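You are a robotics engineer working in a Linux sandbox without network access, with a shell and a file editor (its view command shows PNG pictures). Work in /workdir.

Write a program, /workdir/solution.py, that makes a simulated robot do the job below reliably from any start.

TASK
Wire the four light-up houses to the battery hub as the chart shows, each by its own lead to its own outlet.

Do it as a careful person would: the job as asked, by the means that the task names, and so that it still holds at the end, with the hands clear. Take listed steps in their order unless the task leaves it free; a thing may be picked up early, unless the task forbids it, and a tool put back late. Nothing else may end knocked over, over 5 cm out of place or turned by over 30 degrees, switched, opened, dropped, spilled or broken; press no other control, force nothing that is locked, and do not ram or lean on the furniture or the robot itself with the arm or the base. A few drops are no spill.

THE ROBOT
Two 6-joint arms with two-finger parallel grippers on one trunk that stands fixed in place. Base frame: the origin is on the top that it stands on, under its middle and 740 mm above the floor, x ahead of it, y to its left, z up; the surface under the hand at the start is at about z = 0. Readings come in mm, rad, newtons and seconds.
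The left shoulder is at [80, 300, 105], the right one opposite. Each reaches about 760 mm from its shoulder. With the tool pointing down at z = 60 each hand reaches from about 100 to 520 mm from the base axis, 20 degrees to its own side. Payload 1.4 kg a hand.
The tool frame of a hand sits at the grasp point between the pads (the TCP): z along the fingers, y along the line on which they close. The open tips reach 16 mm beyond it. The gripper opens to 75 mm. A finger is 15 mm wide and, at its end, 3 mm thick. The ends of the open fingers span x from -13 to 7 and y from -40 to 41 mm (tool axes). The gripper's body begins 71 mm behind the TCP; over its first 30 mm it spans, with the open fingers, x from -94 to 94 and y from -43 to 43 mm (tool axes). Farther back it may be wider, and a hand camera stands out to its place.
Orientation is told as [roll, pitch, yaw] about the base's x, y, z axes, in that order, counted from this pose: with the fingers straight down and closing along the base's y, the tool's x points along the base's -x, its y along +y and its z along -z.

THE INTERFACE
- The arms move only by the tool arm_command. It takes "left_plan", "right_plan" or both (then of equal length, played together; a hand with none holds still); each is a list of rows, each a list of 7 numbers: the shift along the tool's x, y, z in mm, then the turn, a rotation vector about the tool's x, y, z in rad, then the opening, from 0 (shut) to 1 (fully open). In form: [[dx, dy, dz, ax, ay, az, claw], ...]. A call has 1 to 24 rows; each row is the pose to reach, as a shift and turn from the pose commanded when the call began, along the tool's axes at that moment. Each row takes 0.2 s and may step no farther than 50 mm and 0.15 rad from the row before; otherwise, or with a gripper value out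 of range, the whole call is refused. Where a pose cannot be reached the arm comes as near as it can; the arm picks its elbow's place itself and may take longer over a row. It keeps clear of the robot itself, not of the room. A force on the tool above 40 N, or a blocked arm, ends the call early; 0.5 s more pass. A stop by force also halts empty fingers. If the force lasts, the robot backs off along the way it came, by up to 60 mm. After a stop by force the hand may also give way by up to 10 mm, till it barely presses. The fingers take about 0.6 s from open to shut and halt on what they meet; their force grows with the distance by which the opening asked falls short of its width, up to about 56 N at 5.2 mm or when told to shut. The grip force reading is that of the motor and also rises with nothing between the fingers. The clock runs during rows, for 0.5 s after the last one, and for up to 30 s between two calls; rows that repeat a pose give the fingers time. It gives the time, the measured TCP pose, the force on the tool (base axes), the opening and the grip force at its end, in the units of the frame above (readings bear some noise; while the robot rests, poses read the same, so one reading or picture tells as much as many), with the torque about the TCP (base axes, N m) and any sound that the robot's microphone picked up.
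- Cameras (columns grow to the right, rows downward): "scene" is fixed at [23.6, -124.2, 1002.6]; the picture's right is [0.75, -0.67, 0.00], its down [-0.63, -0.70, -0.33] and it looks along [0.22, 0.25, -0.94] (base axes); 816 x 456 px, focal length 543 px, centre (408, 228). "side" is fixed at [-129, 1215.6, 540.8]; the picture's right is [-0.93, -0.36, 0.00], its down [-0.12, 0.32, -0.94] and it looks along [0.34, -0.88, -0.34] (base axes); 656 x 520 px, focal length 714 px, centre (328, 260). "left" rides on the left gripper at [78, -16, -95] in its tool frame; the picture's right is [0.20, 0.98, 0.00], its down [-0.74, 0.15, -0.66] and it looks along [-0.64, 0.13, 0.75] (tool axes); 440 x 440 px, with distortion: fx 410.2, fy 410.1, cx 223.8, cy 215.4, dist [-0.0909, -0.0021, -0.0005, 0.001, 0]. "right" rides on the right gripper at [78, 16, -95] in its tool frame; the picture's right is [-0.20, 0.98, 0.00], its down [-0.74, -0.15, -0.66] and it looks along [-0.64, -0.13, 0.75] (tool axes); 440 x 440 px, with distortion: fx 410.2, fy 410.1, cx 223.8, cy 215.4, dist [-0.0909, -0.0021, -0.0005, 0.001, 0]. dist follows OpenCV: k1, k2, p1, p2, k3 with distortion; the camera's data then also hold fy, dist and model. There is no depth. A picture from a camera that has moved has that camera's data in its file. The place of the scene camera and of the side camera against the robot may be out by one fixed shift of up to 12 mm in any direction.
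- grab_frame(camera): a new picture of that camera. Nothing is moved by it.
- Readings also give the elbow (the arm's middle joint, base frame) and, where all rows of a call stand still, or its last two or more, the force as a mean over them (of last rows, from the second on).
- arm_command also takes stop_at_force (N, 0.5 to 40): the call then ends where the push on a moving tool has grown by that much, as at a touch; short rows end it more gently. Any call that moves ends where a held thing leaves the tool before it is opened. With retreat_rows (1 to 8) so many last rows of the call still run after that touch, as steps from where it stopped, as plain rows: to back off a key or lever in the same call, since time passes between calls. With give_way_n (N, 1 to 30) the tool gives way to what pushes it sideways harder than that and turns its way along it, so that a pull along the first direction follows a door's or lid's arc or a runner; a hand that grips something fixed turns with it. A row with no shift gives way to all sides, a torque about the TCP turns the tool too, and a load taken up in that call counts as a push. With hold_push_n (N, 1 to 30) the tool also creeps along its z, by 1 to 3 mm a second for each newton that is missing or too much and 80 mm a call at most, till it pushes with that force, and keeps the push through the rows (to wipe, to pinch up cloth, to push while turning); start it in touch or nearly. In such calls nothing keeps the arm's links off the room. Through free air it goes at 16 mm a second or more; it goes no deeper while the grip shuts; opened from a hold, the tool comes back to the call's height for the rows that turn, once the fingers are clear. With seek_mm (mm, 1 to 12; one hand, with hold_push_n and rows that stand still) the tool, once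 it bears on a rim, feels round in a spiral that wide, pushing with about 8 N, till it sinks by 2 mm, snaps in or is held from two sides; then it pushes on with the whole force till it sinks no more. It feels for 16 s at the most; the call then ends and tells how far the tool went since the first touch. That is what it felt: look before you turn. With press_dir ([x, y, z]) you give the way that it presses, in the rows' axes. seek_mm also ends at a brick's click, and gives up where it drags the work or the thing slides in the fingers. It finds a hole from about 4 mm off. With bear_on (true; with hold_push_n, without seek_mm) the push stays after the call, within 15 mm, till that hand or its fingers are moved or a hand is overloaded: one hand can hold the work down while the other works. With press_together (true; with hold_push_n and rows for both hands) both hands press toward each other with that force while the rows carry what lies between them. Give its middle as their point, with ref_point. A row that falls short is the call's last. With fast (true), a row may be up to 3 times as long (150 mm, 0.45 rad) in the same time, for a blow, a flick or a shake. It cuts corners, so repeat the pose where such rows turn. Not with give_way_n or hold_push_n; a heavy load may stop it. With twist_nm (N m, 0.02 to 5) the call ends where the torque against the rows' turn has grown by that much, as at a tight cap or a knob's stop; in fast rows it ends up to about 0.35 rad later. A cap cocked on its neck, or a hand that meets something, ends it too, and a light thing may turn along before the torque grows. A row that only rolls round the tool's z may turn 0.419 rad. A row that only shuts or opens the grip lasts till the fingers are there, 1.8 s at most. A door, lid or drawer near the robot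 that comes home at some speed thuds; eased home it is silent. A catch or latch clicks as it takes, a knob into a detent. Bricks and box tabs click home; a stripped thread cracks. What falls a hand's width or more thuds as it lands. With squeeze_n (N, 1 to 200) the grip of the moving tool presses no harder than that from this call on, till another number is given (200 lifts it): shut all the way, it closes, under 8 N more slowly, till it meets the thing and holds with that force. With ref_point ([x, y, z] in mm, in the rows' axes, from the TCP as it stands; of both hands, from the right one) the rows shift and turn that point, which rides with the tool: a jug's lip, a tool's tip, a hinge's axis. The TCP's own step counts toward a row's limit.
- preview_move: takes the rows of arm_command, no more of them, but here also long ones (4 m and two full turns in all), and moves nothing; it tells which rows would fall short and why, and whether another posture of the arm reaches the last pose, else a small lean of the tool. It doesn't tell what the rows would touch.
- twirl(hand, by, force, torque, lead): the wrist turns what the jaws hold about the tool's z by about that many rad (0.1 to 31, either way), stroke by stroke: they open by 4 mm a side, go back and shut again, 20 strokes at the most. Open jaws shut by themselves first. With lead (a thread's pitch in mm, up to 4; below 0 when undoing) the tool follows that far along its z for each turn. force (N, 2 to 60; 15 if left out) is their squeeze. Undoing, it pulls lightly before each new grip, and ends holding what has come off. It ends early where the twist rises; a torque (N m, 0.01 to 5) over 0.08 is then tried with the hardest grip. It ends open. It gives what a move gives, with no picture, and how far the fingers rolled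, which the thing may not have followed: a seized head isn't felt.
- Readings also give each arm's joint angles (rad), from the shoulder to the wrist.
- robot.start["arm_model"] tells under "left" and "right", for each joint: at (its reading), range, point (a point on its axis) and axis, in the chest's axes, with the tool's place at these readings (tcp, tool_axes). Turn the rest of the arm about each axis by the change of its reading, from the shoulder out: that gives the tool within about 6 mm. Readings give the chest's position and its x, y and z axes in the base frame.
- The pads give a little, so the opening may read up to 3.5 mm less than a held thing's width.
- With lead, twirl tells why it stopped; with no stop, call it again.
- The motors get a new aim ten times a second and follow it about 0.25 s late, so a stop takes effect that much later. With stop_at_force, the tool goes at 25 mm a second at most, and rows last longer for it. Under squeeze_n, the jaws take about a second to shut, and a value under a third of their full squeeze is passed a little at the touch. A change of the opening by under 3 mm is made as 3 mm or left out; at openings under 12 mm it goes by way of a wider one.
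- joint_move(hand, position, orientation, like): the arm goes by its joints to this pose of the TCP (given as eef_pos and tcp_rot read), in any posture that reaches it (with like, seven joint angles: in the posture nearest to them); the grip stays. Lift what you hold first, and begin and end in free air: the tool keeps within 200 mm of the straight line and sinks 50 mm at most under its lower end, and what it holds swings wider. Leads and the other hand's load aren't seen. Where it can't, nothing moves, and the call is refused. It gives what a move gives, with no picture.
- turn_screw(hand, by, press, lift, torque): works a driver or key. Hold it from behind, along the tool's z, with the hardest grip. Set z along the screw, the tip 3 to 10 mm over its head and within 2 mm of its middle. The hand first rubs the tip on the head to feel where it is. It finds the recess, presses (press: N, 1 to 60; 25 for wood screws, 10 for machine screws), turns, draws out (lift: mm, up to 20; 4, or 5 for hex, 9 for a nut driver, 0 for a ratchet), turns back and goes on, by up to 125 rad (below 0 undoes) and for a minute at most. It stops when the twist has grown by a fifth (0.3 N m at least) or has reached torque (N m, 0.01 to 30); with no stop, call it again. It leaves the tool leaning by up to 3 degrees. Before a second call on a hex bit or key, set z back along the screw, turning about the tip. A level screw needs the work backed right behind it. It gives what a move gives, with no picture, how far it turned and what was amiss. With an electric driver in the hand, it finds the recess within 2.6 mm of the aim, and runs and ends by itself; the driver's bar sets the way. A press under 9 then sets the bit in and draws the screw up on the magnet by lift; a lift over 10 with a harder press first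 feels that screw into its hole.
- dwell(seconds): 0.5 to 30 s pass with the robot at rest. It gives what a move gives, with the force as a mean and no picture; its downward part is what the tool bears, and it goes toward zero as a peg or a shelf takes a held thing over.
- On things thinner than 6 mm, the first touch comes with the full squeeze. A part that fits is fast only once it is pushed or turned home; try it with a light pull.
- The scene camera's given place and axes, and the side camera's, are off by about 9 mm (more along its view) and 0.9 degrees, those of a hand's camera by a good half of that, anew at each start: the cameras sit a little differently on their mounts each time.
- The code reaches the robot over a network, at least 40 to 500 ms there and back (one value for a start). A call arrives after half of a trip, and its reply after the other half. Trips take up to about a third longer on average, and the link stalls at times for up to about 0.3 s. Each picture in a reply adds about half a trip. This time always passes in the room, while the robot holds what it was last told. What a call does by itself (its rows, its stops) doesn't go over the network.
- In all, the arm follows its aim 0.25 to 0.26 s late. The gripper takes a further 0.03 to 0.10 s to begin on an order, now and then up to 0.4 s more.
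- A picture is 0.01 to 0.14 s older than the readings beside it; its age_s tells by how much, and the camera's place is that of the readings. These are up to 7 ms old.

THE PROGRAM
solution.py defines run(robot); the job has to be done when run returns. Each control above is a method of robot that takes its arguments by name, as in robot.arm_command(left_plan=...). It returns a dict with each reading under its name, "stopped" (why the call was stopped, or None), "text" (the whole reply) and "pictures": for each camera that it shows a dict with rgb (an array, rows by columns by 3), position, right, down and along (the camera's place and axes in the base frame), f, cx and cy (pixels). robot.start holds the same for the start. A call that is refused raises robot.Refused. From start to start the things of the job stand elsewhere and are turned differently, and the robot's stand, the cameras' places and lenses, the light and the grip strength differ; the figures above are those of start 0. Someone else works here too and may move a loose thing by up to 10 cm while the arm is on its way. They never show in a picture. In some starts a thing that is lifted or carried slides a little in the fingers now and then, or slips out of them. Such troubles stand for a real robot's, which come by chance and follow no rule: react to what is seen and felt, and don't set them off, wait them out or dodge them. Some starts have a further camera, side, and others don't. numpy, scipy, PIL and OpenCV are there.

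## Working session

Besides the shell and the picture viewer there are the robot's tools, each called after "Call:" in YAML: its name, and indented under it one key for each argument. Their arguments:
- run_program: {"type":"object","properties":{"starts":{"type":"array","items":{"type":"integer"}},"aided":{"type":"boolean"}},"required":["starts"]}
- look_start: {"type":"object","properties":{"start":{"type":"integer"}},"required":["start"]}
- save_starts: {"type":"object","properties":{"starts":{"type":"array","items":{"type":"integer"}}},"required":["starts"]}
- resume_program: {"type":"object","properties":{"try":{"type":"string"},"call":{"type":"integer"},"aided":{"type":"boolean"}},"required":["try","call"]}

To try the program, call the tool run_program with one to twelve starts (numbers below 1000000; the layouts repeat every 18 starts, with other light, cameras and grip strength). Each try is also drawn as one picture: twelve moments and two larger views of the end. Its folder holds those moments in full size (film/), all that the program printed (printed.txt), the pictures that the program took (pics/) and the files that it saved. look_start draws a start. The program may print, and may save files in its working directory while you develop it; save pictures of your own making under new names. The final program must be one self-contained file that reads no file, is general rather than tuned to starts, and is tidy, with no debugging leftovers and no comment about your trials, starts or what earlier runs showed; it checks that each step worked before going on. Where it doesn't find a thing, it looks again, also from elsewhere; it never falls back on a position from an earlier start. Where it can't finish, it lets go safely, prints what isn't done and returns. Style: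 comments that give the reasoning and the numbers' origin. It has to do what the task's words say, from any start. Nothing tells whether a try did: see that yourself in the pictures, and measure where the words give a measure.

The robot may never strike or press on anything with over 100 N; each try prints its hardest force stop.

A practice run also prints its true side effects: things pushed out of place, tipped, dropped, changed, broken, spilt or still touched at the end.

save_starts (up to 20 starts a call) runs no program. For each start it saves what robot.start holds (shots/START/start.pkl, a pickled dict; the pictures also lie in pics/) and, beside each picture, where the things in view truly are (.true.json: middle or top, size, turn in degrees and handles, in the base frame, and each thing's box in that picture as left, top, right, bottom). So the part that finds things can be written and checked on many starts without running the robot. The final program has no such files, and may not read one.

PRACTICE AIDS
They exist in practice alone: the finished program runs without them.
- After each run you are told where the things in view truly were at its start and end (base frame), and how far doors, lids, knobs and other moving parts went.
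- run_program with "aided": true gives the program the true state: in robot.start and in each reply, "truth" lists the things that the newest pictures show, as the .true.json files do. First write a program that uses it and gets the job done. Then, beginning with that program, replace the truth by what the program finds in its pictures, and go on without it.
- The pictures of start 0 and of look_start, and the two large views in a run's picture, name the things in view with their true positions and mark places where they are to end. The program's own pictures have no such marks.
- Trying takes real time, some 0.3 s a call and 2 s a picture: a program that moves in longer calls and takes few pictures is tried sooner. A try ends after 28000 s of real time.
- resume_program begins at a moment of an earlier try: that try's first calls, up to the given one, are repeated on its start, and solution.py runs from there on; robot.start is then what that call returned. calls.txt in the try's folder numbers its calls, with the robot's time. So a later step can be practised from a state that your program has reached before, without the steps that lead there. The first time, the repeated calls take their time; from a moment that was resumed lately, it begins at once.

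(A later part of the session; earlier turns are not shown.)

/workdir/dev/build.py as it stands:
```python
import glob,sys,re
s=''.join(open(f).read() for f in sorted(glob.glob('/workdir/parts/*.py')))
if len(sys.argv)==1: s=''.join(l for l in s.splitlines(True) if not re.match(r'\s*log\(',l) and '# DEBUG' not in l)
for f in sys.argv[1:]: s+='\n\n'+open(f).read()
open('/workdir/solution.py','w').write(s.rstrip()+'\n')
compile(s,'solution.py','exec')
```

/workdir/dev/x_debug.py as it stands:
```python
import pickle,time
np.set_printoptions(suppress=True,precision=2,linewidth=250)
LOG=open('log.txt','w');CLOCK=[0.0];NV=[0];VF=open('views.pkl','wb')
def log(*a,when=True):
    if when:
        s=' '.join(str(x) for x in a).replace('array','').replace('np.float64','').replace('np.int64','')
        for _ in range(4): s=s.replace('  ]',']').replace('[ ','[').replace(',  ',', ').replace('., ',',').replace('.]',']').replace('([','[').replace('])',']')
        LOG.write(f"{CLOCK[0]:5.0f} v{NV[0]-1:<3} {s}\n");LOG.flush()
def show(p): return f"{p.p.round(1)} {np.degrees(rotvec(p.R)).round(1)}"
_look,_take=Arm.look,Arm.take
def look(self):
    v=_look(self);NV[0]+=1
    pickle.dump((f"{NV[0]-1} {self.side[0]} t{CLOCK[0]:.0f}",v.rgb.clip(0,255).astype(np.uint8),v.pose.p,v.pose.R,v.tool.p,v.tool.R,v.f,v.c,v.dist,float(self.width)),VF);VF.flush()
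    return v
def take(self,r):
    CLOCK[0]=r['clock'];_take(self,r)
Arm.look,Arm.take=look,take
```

View /workdir/dev/t.png

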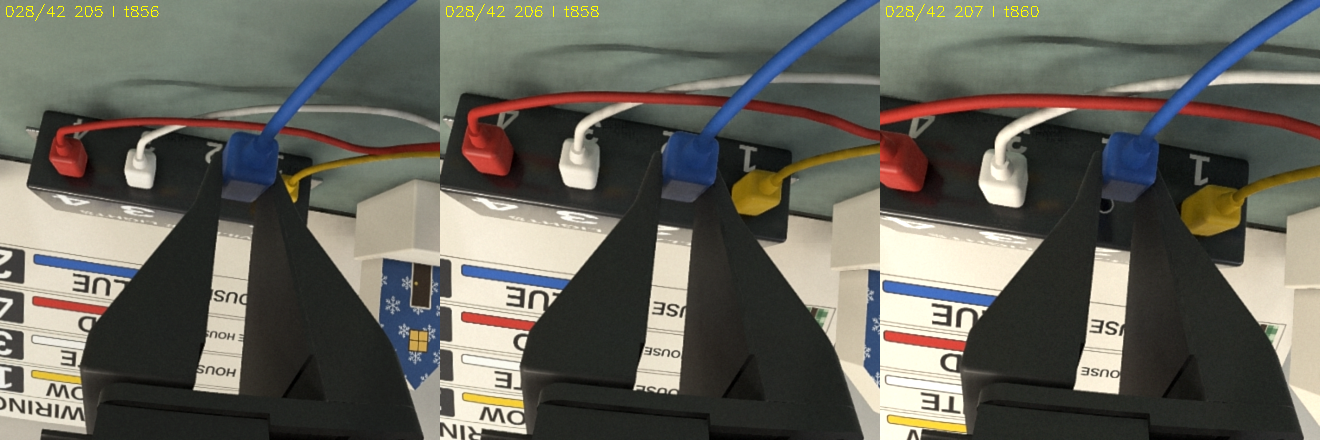

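```bash
cd /workdir && ls && wc -l parts/* && python3 dev/build.py dev/x_debug.py && wc -l solution.py
```

```text
dev
old
parts
pics
runs
shots
solution.py
start0
    68 parts/a_head.py
   300 parts/b_view.py
   191 parts/c_shapes.py
   202 parts/d_find.py
   264 parts/e_arm.py
   318 parts/f_room.py
   155 parts/g_survey.py
   638 parts/h_job.py
  2136 total
2155 solution.py
```

```bash
cd /workdir && cat parts/h_job.py
```

```text
# ---------------------------------------------------------------- the wiring

class Grip:
    """A way to take a plug by its flanks, or a cord. The fingers tilt toward the pin
    (or, turned, toward the cord) and may lean aside to keep off a plinth."""
    PLUG_IN_TILT = 0.5      # less, and the fingers' beaks meet the house; more, and the camera nears the table

    def __init__(self, tilt, turned=False, lean=0.0, opening=34):
        # The fingertips end by the body's middle, their lowest corner 3.6 mm over the table: above the cords.
        hand = hand_pose([2 * np.cos(tilt) - 16 * np.sin(tilt) - 1.6, 0,
                          16 * np.cos(tilt) + max(7 * np.sin(tilt), -3 * np.sin(tilt)) - 3.9 + 12 * abs(lean)], 0, tilt)
        self.facing = Pose(R=rot(Z * np.pi * turned))
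        self.tool = self.facing @ Pose(R=rot(X * lean)) @ hand
        self.held = (self.facing @ hand).inv()      # the pads roll the plug square to them
        self.tilt, self.opening = tilt, opening
        self.plugs_in = tilt == self.PLUG_IN_TILT and not turned
        self.cost = 3 * abs(lean) + (34 - opening) / 16 + (self.PLUG_IN_TILT - tilt) + 0.9 * turned
        self.name = f"tilt {tilt} turned {turned} lean {lean} open {opening}"  # DEBUG

    def on(self, plug, up=0, along=0):
        return (plug @ Pose(X * along) @ self.tool).moved(Z * up)

    def over(self, plug):
        """From here the camera has the plug just above the fingertips."""
        return self.on(plug, 42).moved(-30 * self.tilt * (plug @ self.facing).R[:, 0])


# Close to an arm's base, the hand has to lean away from it.
GRIPS = [Grip(tilt, turned, lean, opening) for tilt in (0.5, 0.3, 0.1, -0.15, -0.35) for turned in (False, True)
         for lean, opening in ((0, 34), (0, 26), (-0.15, 26), (0.15, 26), (-0.3, 26), (0.3, 26))]
PLAIN_GRIP = GRIPS[0]
# A cord lies lower than a plug's middle, so that these bring the fingertips down to the table.
CORD_GRIPS = [Grip(tilt, turned, 0, 17) for tilt in (0.3, 0.1, 0.5, -0.2) for turned in (False, True)]


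class Job:
    def __init__(self, robot):
        self.room = Room()
        self.hands = Hands(robot, self.room)
        self.held = None            # a held plug's pose in the tool's frame
        self.order = []             # the leads in the order of wiring
        self.lead = None            # the one whose turn it is
        self.colour = None          # the one in hand, or about to be
        self.last_seen = None       # its plug's pose when it last lay on the table
        self.tries = 0              # since a plug went in
        self.clearings = {}         # by colour: moves to make way for this lead
        self.failures = []          # the arm and its pose for each grip that came to nothing
        self.chance = np.random.default_rng(0)

    # ---- looking

    def survey(self):
        for arm in self.hands.arms:
            with contextlib.suppress(Trouble):      # clear of the table, and bent enough to go anywhere
                arm.move(Pose(arm.pose.p + [-30, 0, 35], rot(-Y * 0.25) @ arm.pose.R))
            for retry in range(4):
                if arm.eye is None:
                    arm.move(hand_pose(arm.kin.base + [250, -60 * retry * np.sign(arm.kin.base[1]), 140], 0, 0.15))
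                    arm.find_camera()
            if arm.eye is None:
                raise Trouble(f"the {arm.side} camera does not show the fingers")
        self.hands.park(self.hands.arms[1])
        self.hands.busy = self.hands.arms[0]
        find_fixtures(self.hands, self.room)
        read_chart(self.hands, self.room)

    def sight(self, view, fixture, guess):
        """The fit of a fixture in this view."""
        fit = fit_shape(view, fixture.shape, guess, spread_of([3, 3, 3, 0.02, 0.02, 0.02]), (8, 6, 4, 3, 2, 2))
        if fit.support < 0.8:
            fits = search(view, fixture.shape, [guess.moved(Y * y) for y in (-10, 10)])
            fit = max([fit] + [f for f in fits if norm(f.pose.p - guess.p) < 35], key=lambda f: f.support * min(f.count, 60))
        taken = [(fit.pose @ s.home).at(part) for s in self.room.sockets if s.fixture is fixture and s.filled
                 for part in (PLUG_BODY, PLUG_BOOT)]
        fit = fit_shape(view.hiding(taken, 3), fixture.shape, fit.pose, spread_of([3, 3, 3, 0.03, 0.03, 0.03]), (3, 2, 2))
        log("    sight", show(fit.pose), round(fit.support, 2), fit.count)
        if fit.support < 0.62 or fit.count < 30:
            raise Trouble("a socket could not be made out")
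        return fit

    def check_hold(self, arm, view, fresh=False):
        """Is the plug still held, and how? The pads fix its y, its roll and its yaw."""
        if not 11.5 < arm.width < 15.5:
            raise Trouble(f"the {self.colour} plug is not held well: the fingers are {arm.width:.1f} mm apart")
        shape, guess = held_shape(self.colour, view.tool), view.tool @ self.held
        known = fit_shape(view.whole, shape, guess, spread_of([0.1] * 3 + [0.002] * 3), (2,))
        best = known
        if fresh or known.support < 0.75:
            free = spread_of([3, 0.15, 3, 0.03, 0.08, 0.015], guess.R)
            best = fit_shape(view.whole, shape, guess, free, (6, 4, 3, 2, 2))
            if best.support < 0.7:
                begins = [guess @ Pose([x, 0, z], rot(Y * pitch))
                          for x, z, pitch in itertools.product((-5, 0, 5), (-3, 0, 3), (-0.25, 0, 0.25))]
                best = max([best] + [fit_shape(view.whole, shape, b, free, (6, 4, 3, 2, 2)) for b in begins],
                           key=lambda fit: fit.support)
        # A white plug before a white plinth shows few edges: only a clearly better fit means that it slid.
        if fresh or best.support > known.support + 0.15:
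            self.held = view.tool.inv() @ best.pose
        log("    hold", show(PLAIN_GRIP.tool @ self.held), "w", arm.width, "known", round(known.support, 2), "best", round(best.support, 2), best.count, when=best is not known)

    def inspect(self, view, socket, guess):
        """Sees from the free hand whether a plug is in the socket and how deep;
        gives its pose and the fixture's fit."""
        fixture = self.sight(view, socket.fixture, guess)
        seat = fixture.pose @ socket.home
        along = spread_of([2, 0.5, 0.5, 0.05, 0.02, 0.02], seat.R)
        fit = max((fit_shape(view, seated_shape(socket.colour), seat @ Pose(-X * out), along, (4, 3, 2, 2))
                   for out in (0, 3.5, 7)), key=lambda f: f.support)
        inside = sample(view.likeness(socket.colour), view.project(fit.pose.at(box((-12, -4, 3), (8, 4, 7))))).mean()
        socket.filled = fit.support > 0.45 and inside > 0.4
        socket.depth = PIN_LENGTH + (seat.inv() @ fit.pose).p[0] if socket.filled else 0.0
        socket.checked = True
        log("  inspect", socket.colour, socket.name, show(seat.inv() @ fit.pose), "support", round(fit.support, 2), fit.count, "inside", round(float(inside), 2))
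        return fit.pose, fixture

    # ---- choosing

    def room_for(self, arm, grip, plug, but=None):
        """The clearance of this grip on a plug at this pose; very low if the arm
        cannot reach it, and 15 mm farther."""
        poses = [grip.on(plug), grip.over(plug)]
        outward = level(arm.kin.base, arm.kin.bearing(plug.p)).R[:, 0]
        if any(arm.kin.solve(pose.moved(15 * outward))[1] < 0.12 for pose in poses):
            return -99
        clearance = self.hands.clearance(arm, grip.opening, but)
        return min(clearance(pose) for pose in poses)

    def sockets_for(self, arm, colour):
        return [s for s in self.room.open_sockets(colour) if arm.kin.solve(PLAIN_GRIP.on(s.seat))[1] > 0.15]

    def resting_place(self, arm, held, start, but=None, taken=()):
        """A spot and a heading at which this hand can lay a plug down, and a hand that
        reaches its socket can take it up with the plain grip. A plug that only makes
        way for another lead may do without the latter, but has to get clear."""
        room, colour = self.room, self.colour
        spots, costs = room.parking(colour, start, self.order[:self.order.index(colour)])
        costs += sum(room.crowding(c, spots) * (0.4 if c == colour else 1.4) for c in COLOURS)
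        costs += sum(20 * (np.linalg.norm(spots - place.p, axis=1) < 45) for place in taken)
        if taken:       # no farther than need be, with the cord in tow
            costs += np.linalg.norm(spots - taken[-1].p, axis=1) / 50
        if colour != self.lead:
            costs += 20 * (room.exposure([self.lead], spots) > 0.35)
        seats = np.array([s.seat.p for s in room.open_sockets(colour)])
        takers = [a for a in self.hands.arms if self.sockets_for(a, colour)]
        options = []
        for spot, cost in zip(spots[costs < 20], costs[costs < 20]):
            bearings = np.array([a.kin.bearing(spot) for a in takers if norm(spot - a.kin.base) < 460])
            for heading in np.arange(-6, 7) * 0.3:
                # The plain grip works up to 1.3 rad off an arm's bearing, and the cord turns a plug back by up to 0.6.
                awkward = max(0, abs(wrap(heading - bearings)).min(initial=np.pi) - 0.7)
                options.append((cost + np.linalg.norm(seats - spot, axis=1).min() / 300 + 0.4 * abs(wrap(heading - start.heading))
                                + awkward * (1.5 if colour == self.lead else 0.3) + 0.5 * self.whim(), level(spot, heading)))
        clearance = self.hands.clearance(arm, 34, but)
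        makeshift, limit = None, np.inf if colour == self.lead or taken else 6.5
        for cost, place in sorted(options, key=lambda option: option[0]):
            if cost > limit:
                break
            hand = place @ held.inv()
            if clearance(hand) > 10 and arm.kin.solve(hand)[1] > 0.15 and arm.kin.solve(hand.moved(Z * 60))[1] > 0.05:
                if any(norm(place.p - a.kin.base) < 460 and all(
                        self.room_for(a, PLAIN_GRIP, place @ Pose(R=rot(Z * turn)), but) > 8 for turn in (-0.35, 0.35))
                        for a in takers):
                    return place
                if makeshift is None and colour != self.lead and self.room_for(arm, PLAIN_GRIP, place, but) > 15:
                    makeshift, limit = place, cost + 0.7
        return makeshift

    def choose(self, plugs):
        """Of one lead's plugs the one to take next, the hand, the grip and the socket;
        no socket if the plug is to be laid down again."""
        options, room = [], self.room
        if self.colour == self.lead and self.tries < 6:      # others are better drawn out by their cords first
            free = [p for p in plugs if not p.covered and not room.overhung(p.pose.p, 40)]
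        else:
            free = [p for p in plugs if not p.covered] or plugs
        for plug, arm, grip in itertools.product(free, self.hands.arms, GRIPS):
            clearance = self.room_for(arm, grip, plug.pose, plug)
            if clearance < -1:
                continue
            # A stretched arm is the less exact.
            cost = (grip.cost + 0.5 * max(0, 5 - clearance) + max(0, norm(plug.pose.p - arm.kin.base) - 460) / 40
                    + room.before_row(plug.pose.p) / 150 + 0.2 * (arm is not self.hands.busy)
                    + 2 * self.whim() + 2.5 * self.failed_before(arm, grip.on(plug.pose)))
            options.append((cost + 3, plug, arm, grip, None))
            for socket in self.sockets_for(arm, plug.colour) if grip.plugs_in and plug.colour == self.lead else []:
                # The lead's other plug should neither end up under this one nor be dragged along.
                apart = np.array([norm((socket.seat.at(-X * 15) - p.pose.p)[:2]) for p in plugs if p is not plug])
                options.append((cost + norm(socket.seat.p - plug.pose.p) / 400 + norm(socket.seat.p - arm.kin.base) / 200 - 2
                                + sum(4 * ramp(apart, 55, 25) + 2 * ramp(apart, 280, 440)), plug, arm, grip, socket))
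        for cost, plug, arm, grip, socket in sorted(options, key=lambda option: option[0])[:25 if self.colour == self.lead else 8]:
            if socket or self.resting_place(arm, grip.held, plug.pose, plug):
                log("CHOOSE", plug.colour, plug.pose.p.round(), round(np.degrees(plug.pose.heading)), arm.side, grip.name, socket and socket.name, round(cost, 1))
                return plug, arm, grip, socket
        log("NOTE no grip", [(p.pose.p.round(), round(np.degrees(p.pose.heading))) for p in plugs])
        return None

    def whim(self):
        """A chance cost that grows with the vain tries, so that they are not just repeated."""
        return max(0, self.tries - 2) * self.chance.random()

    def failed_before(self, arm, pose):
        """How many grips much like this one have come to nothing."""
        return sum(np.exp(-(norm(pose.p - other.p) / 20) ** 2 - (norm(rotvec(pose.R @ other.R.T)) / 0.4) ** 2)
                   for hand, other in self.failures if hand is arm)

    @contextlib.contextmanager
    def trying(self, arm, pose):
        try:
            yield
        except Trouble:
            self.failures.append((arm, pose))
            raise

    # ---- handling

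    def close_on(self, arm, grip, pose, locate, but=None, landing=0, leeway=5, **options):
        """From over a plug or a cord, goes down round it by sight and shuts the fingers.
        If they land off a plug's middle, they comb along it from there. Gives its pose."""
        def go(up, along, opening, enough):
            nonlocal pose
            for _ in range(4):
                if self.hands.clearance(arm, opening, but)(grip.on(pose, up, along)) < -4:
                    raise Trouble(f"there is no room for the fingers by the {self.colour} plug")
                goal = grip.on(pose, up, along)
                arm.move(goal, 60, opening)
                held_back = norm((goal.p - arm.pose.p)[:2]) > 5
                seen = locate(arm.look(), pose)
                pose = pose.toward(seen, 0.6 if norm(seen.p - pose.p) < 6 else 1)       # one fit is 2 mm off along the view
                miss = pose.R.T @ (grip.on(pose, up, along).p - arm.pose.p)
                log("   down", up, along, "miss", miss.round(1), np.degrees(rotvec(pose.R.T @ grip.on(pose).R @ arm.pose.R.T @ pose.R)).round(1))
                if (abs(miss) < enough).all():
                    return
                up += 1.2 * held_back       # a fingertip that rubs on the table holds the soft wrist back
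            if miss[2] < -leeway or abs(miss[0]) > enough[0] + leeway:
                raise Trouble(f"the fingers do not get down by the {self.colour} lead")
            if miss[2] < -2.5:      # they rest on something, and are not to scrape over it
                arm.move(arm.pose, learn=False)

        # Still above the plug, the fingers are centred, lest one come down on it.
        go(19, landing, max(grip.opening, 26), [4, max(1.5, (grip.opening - 22) / 4), 4])
        if landing:
            go(0, landing, grip.opening, [4, 3, 1.5])
< truncated lines 244-357 >
...      return
                arm.move(above, 100)
            log("NOTE spot taken")
        raise Trouble(f"there is no place to lay the {self.colour} plug")

    def cord_paths(self):
        """Poses along the lead's cord, toward a plug that cannot be made out or taken: followed
        from that plug, else from the other end, else from wherever the cord was seen."""
        room, colour = self.room, self.lead
        boot = level(-X * (PIN_TIP + 8), np.pi)
        plugs = [p.pose for p in room.loose(colour)][::1 if self.tries % 2 else -1]
        for pose in [] if room.missing(colour) else plugs:
            yield follow_cord(self.hands, room, colour, pose @ boot, 200)[::-1]
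        for pose in [s.seat for s in room.sockets if s.colour == colour and s.filled] + plugs:
            yield follow_cord(self.hands, room, colour, pose @ boot, CORD_LENGTH)
        cord = room.cells[(room.cords[colour] > 0.8) & (room.before_row(room.cells) > 60)]
        for point in self.chance.permutation(cord)[:2]:
            yield follow_cord(self.hands, room, colour, Pose(point), CORD_LENGTH, np.pi)

    def choose_pinch(self, path):
        """Where to pinch a cord near the end of this path, where to draw it, the hand and the grip."""
        room, colour = self.room, self.lead
        spots, options = room.open_spots(), []
        for back, pose in list(enumerate(path[::-1]))[4:34:2]:
            costs = (abs(np.linalg.norm(spots - pose.p, axis=1) - 110) / 20 + 2 * room.exposure(self.order[:self.order.index(colour)], spots)
                     - (np.linalg.norm(spots - path[-1].p, axis=1) - norm(pose.p - path[-1].p)) / 30)
            for socket in room.sockets:
                if socket.colour == colour and socket.filled:       # the rest of the cord has to stay slack
                    costs += 99 * (np.linalg.norm(spots - socket.seat.p, axis=1) > CORD_LENGTH - 100 - back * CORD_STEP)
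            cost = back / 10 + sum(room.crowding(c, pose.p[None])[0] * (1 if c == colour else 3) for c in COLOURS)
            options += [(cost + costs[k] + self.whim(), pose, spots[k]) for k in costs.argsort()[:6] if costs[k] < 50]
        for (_, pose, spot), grip, arm in itertools.product(sorted(options, key=lambda option: option[0]), CORD_GRIPS, self.hands.arms):
            if (self.failed_before(arm, grip.on(pose)) < 0.3 and self.room_for(arm, grip, pose) > 4
                    and self.room_for(arm, grip, Pose(spot + Z * 15, pose.R)) > 4):
                return pose, spot, arm, grip
        return None

    def draw_out(self):
        """Pinches the lead's cord near such a plug and drags that into the open."""
        def locate(view, pose):
            found, score = on_cord(view, colour, pose, 9.6, 0.4)
            log("     cord", found.p.round(1), round(np.degrees(found.heading)), round(score, 2))
            return found if score > 0.3 else pose

        room, colour, known = self.room, self.lead, self.room.loose(self.lead)
        for path in self.cord_paths():
            if self.tries % 5 and any(p not in known for p in room.loose(colour)):
                return      # the plug has turned up on the way, or elsewhere than it was thought to lie
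            pinch = self.choose_pinch(path)
            if pinch:
                break
        else:
            room.forget(colour)
            hunt(self.hands, room, colour, 99, None, 0.7 * np.sin(2 * self.tries))
            raise Trouble(f"no hand can get at the {colour} cord")
        pose, spot, arm, grip = pinch
        log("CHOOSE cord", colour, "end", path[-1].p.round(), "at", pose.p.round(), "to", spot, arm.side, grip.name)
        with self.trying(arm, grip.on(pose)):
            self.hands.travel(arm, grip.over(pose), 26)
            pose, score = on_cord(arm.look(), colour, pose, 16, 0.5)
            if score < 0.3:
                raise Trouble(f"the {colour} cord is not where it seemed to be")
            # Held this lightly, the cord slips before it tears.
            pose = self.close_on(arm, grip, pose, locate, leeway=9, squeeze_n=8)
        log("NOTE pinched", arm.width)
        room.stirred()
        room.forget(colour)
        self.last_seen = Pose((path[-1].p + pose.p) / 2)
        if arm.width < 0.3:     # on a cord the pads read 1 mm apart
            raise Trouble(f"the fingers missed the {colour} cord")
        arm.shift(Z * 20, 60)
        arm.carry(grip.on(Pose(spot + Z * 10, pose.R)))
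        self.let_go(arm, 17)

    def plug_in(self, arm, socket):
        """Lines the pin up by sight, feels it in lightly and pushes it home."""
        def goal(gap, offset=0):
            return fixture @ socket.home @ Pose(-X * (gap + PIN_LENGTH) + offset) @ self.held.inv()

        fixture, aside = socket.fixture.pose, np.zeros(3)
        self.hands.travel(arm, goal(90, Z * 25))
        self.check_carried(arm)
        for attempt in range(6):
            if self.hands.clearance(arm, 14, socket)(socket.seat @ self.held.inv()) < -3:
                raise Trouble(f"the {socket.colour} plug sits askew in the fingers")
            for step, (gap, up) in enumerate([(40, 12)] * (attempt == 0) + [(18, 0)] + [(5, 0)] * 6):
                arm.move(goal(gap, Z * up + aside), 150 if gap > 20 else 50)
                fixture, tip = self.pin_tip(arm, socket, fixture)
                astray = norm((tip - aside)[1:])
                if gap == 5 and (astray < 0.5 + 0.1 * step or astray > 15):
                    break
            if astray > 5:
                break
            since, seat = arm.q, fixture @ socket.home @ Pose(aside)
            self.press(arm, seat, since, [(-3, 0), (-2, 0), (-1, 0), (-1, 0), (0, 0), (1, 1), (2, 1.5), (3, 2), (3, 2),
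                                          (3, 2), (4, 3), (5, 4), (6.5, 5.5), (8, 7), (8, 7), (8, 7)])
            tip = self.pin_tip(arm, socket, fixture)[1]
            if tip[0] > PIN_ENTERED and norm(tip[1:]) < 2.5:
                return self.push_home(arm, socket, fixture, since)
            log("NOTE missed", tip.round(1))
            # The socket takes the pin from 2.4 mm off. Aim against the miss; where none shows, try round about.
            miss = tip[1:] if norm(tip[1:]) > 1.5 else 4 * np.array([np.sin(2.4 * attempt), np.cos(2.4 * attempt)])
            aside = np.r_[0, np.clip(0.5 * aside[1:] - 0.45 * miss, -2.5, 2.5)]
        arm.move(goal(40), 80)
        raise Trouble(f"the {socket.colour} plug did not find {socket.name}")

    def pin_tip(self, arm, socket, fixture):
        """The fixture's pose, and the place of the held plug's tip from the socket's mouth."""
        view = arm.look()
        self.check_hold(arm, view)
        plug = view.tool @ self.held
        fixture = self.sight(view.hiding([plug.at(part) for part in (PLUG_BODY, PLUG_PIN, PLUG_BOOT)], 3),
                             socket.fixture, fixture).pose
        tip = ((fixture @ socket.home).inv() @ plug).at(X * PIN_TIP) - X * PLUG_FRONT
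        log("   tip", tip.round(1), np.degrees(rotvec(((fixture @ socket.home).inv() @ plug).R)).round(1))
        return fixture, tip

    def press(self, arm, seat, since, rows):
        """Each row: how deep to aim the pin, and with what force along it."""
        aims = [arm.bent(seat @ Pose(X * (depth - PIN_LENGTH)) @ self.held.inv(), seat.R[:, 0] * force,
                         seat.at(X * PLUG_FRONT), since) for depth, force in rows]
        try:
            arm.play(aims)
        except Trouble:
            pass        # the arm takes a hard push for a block and eases off; the picture tells how far it got

    def push_home(self, arm, socket, fixture, since):
        """With the pin in the socket's mouth: short pushes, each harder, until it is home."""
        socket.filled, socket.pushes = True, socket.pushes + 1
        try:
            for peak in (30, 36, 42):
                self.press(arm, fixture @ socket.home, since,
                           [(PIN_LENGTH, share * peak) for share in (0.3, 0.5, 0.75, 0.95, 1, 0.8, 0.5, 0.25, 0.1, 0.1)])
                log("   pushed", peak)
                if self.pin_tip(arm, socket, fixture)[1][0] > PIN_HOME:
                    break
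        finally:
            self.let_go(arm)
        view = arm.look()
        self.hands.calibration.learn(view, socket.fixture, self.inspect(view, socket, fixture)[1])
        socket.checked = False
        if socket.depth < PIN_HOME:
            raise Trouble(f"the {socket.colour} plug is not home in {socket.name}")
        self.tries = 0

    def push_again(self, socket):
        """Takes hold of a plug that sticks in its socket but is not home."""
        def locate(view, _):
            nonlocal fixture
            pose, fit = self.inspect(view, socket, fixture)
            fixture = fit.pose
            return pose

        self.colour, fixture = socket.colour, socket.fixture.pose
        arm = min(self.hands.arms, key=lambda a: norm(socket.seat.p - a.kin.base))
        self.hands.travel(arm, PLAIN_GRIP.over(socket.seat), PLAIN_GRIP.opening, socket)
        pose = locate(arm.look(), socket.seat)
        if socket.filled:
            self.last_seen = pose = self.close_on(arm, PLAIN_GRIP, pose, locate, socket)
            self.take_hold(arm, PLAIN_GRIP, pose)
            fixture = self.pin_tip(arm, socket, fixture)[0]
            self.push_home(arm, socket, fixture, arm.kin.solve(arm.pose.moved(-X * 5), arm.q)[0])

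    # ---- the whole job

    def free_hand(self):
        """After a setback: lays down what is still held, and gets the fingers off the table."""
        arm = self.hands.busy
        if self.held is not None and 11.5 < arm.width < 15.5 and arm.pose.p[2] > 35:
            if self.room.before_row(arm.pose.p) < 60:       # the pin may stick in a socket
                arm.shift(-X * (70 - self.room.before_row(arm.pose.p)), 80)
            with contextlib.suppress(Trouble):
                if not self.check_carried(arm) & self.room.anchored():
                    return self.lay_down(arm)
            if self.held is not None and arm.width > 11.5:      # then it goes down where it is
                arm.shift(Z * (PLUG_HALF + 3 - (arm.pose @ self.held).p[2]), 60, False)
        if self.held is not None:
            self.last_seen = arm.pose @ self.held
        if self.held is not None or (arm and arm.pose.p[2] < 50):
            self.let_go(arm)

    def move_one_plug(self):
        """One lead is finished before the next is begun, and the others' plugs are
        first moved from where its cord will lie: so the leads don't tangle."""
        room = self.room
        colours = [c for c in COLOURS if room.open_sockets(c)]
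        if self.lead not in colours or self.tries > 8:
            for colour in colours:
                hunt(self.hands, room, colour, 4)
            order = sorted(room.lead_order(colours), key=lambda c: c == self.lead)
            self.order = [c for c in COLOURS if c not in colours] + order
            self.lead, self.last_seen, self.tries, self.clearings = order[0], None, 0, dict.fromkeys(COLOURS, 0)
        if self.last_seen:
            hunt(self.hands, room, self.colour, 3, self.last_seen.p * [1, 1, 0], 0.7 * np.sin(2 * self.tries))
        self.last_seen = choice = None
        # The last lead to be wired is moved first, so that it lies lowest.
        for self.colour in self.order[:self.order.index(self.lead):-1]:
            in_way = [p for p in room.loose(self.colour) if room.exposure([self.lead], [p.pose.p])[0] > 0.5]
            if in_way and self.clearings[self.colour] < 4:
                choice = self.choose(in_way)
                self.clearings[self.colour] += 1 if choice else 2
                if choice:
                    break
        else:
            self.colour = self.lead
            hunt(self.hands, room, self.lead, 3, None, 0.7 * np.sin(2 * self.tries))
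            self.tries += 1
            choice = self.choose(room.loose(self.lead)) if self.tries % 5 else None
        for arm in self.hands.arms:
            arm.give = 14 + 4 * max(0, self.tries - 1)      # a cord that winds round others may need a few newtons
        if choice is None:
            return self.draw_out()
        plug, arm, grip, socket = choice
        self.pick(arm, plug, grip)
        if socket:
            self.plug_in(arm, socket)
        elif self.held is not None:
            self.lay_down(arm)

    def check_fixture(self, fixture, turn):
        sockets = [s for s in self.room.sockets if s.fixture is fixture]
        view = self.hands.look_at(np.mean([s.seat.p for s in sockets], axis=0), 220, (0.15, 0.3, 0.45),
                                  fixture.pose.heading, turn, 0.3)
        if view is None:
            raise Trouble("there is no place to look at a socket from")
        for socket in sockets:
            self.inspect(view, socket, fixture.pose)
            socket.pushes *= socket.filled

    def wire(self):
        sockets, setbacks, most = self.room.sockets, 0, 0
        for _ in range(150):
            try:
                self.free_hand()
                shallow = [s for s in sockets if s.shallow]
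                emptied = [s for s in sockets if s.pushes and not s.filled]
                if shallow and setbacks % 4 < 3:
                    self.push_again(shallow[0])
                elif emptied:       # a plug that droops in the socket is hard to see from the side
                    self.check_fixture(emptied[0].fixture, 0.3 * np.sin(2 * setbacks))
                elif not all(s.filled for s in sockets):
                    self.move_one_plug()
                elif not all(s.checked for s in sockets):
                    self.check_fixture(min((s.fixture for s in sockets if not s.checked), key=lambda f: f.pose.p[1]),
                                       0.3 * np.sin(2 * setbacks))
                elif shallow:
                    self.push_again(shallow[0])
                else:
                    return
            except Trouble as trouble:
                print("setback:", trouble)
                log("SETBACK", trouble)
                setbacks += 1
            home = sum(s.depth >= PIN_HOME for s in sockets)
            if home > most:
                setbacks, most = 0, home
            if setbacks > 24:
                return

    def finish(self):
        for _ in range(3):
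            try:
                self.free_hand()
                if self.hands.busy:
                    self.hands.park(self.hands.busy)
            except Trouble as trouble:
                print("setback:", trouble)
        undone = [f"{s.colour} lead to {s.name}" for s in self.room.sockets if s.depth < PIN_HOME]
        if undone or not self.room.sockets:
            print("not done:", ", ".join(undone) or "no lead is wired")
        else:
            print("all eight plugs are home")


def run(robot):
    job = Job(robot)
    try:
        job.survey()
        job.wire()
    except Trouble as trouble:
        print("gave up:", trouble)
    job.finish()
```

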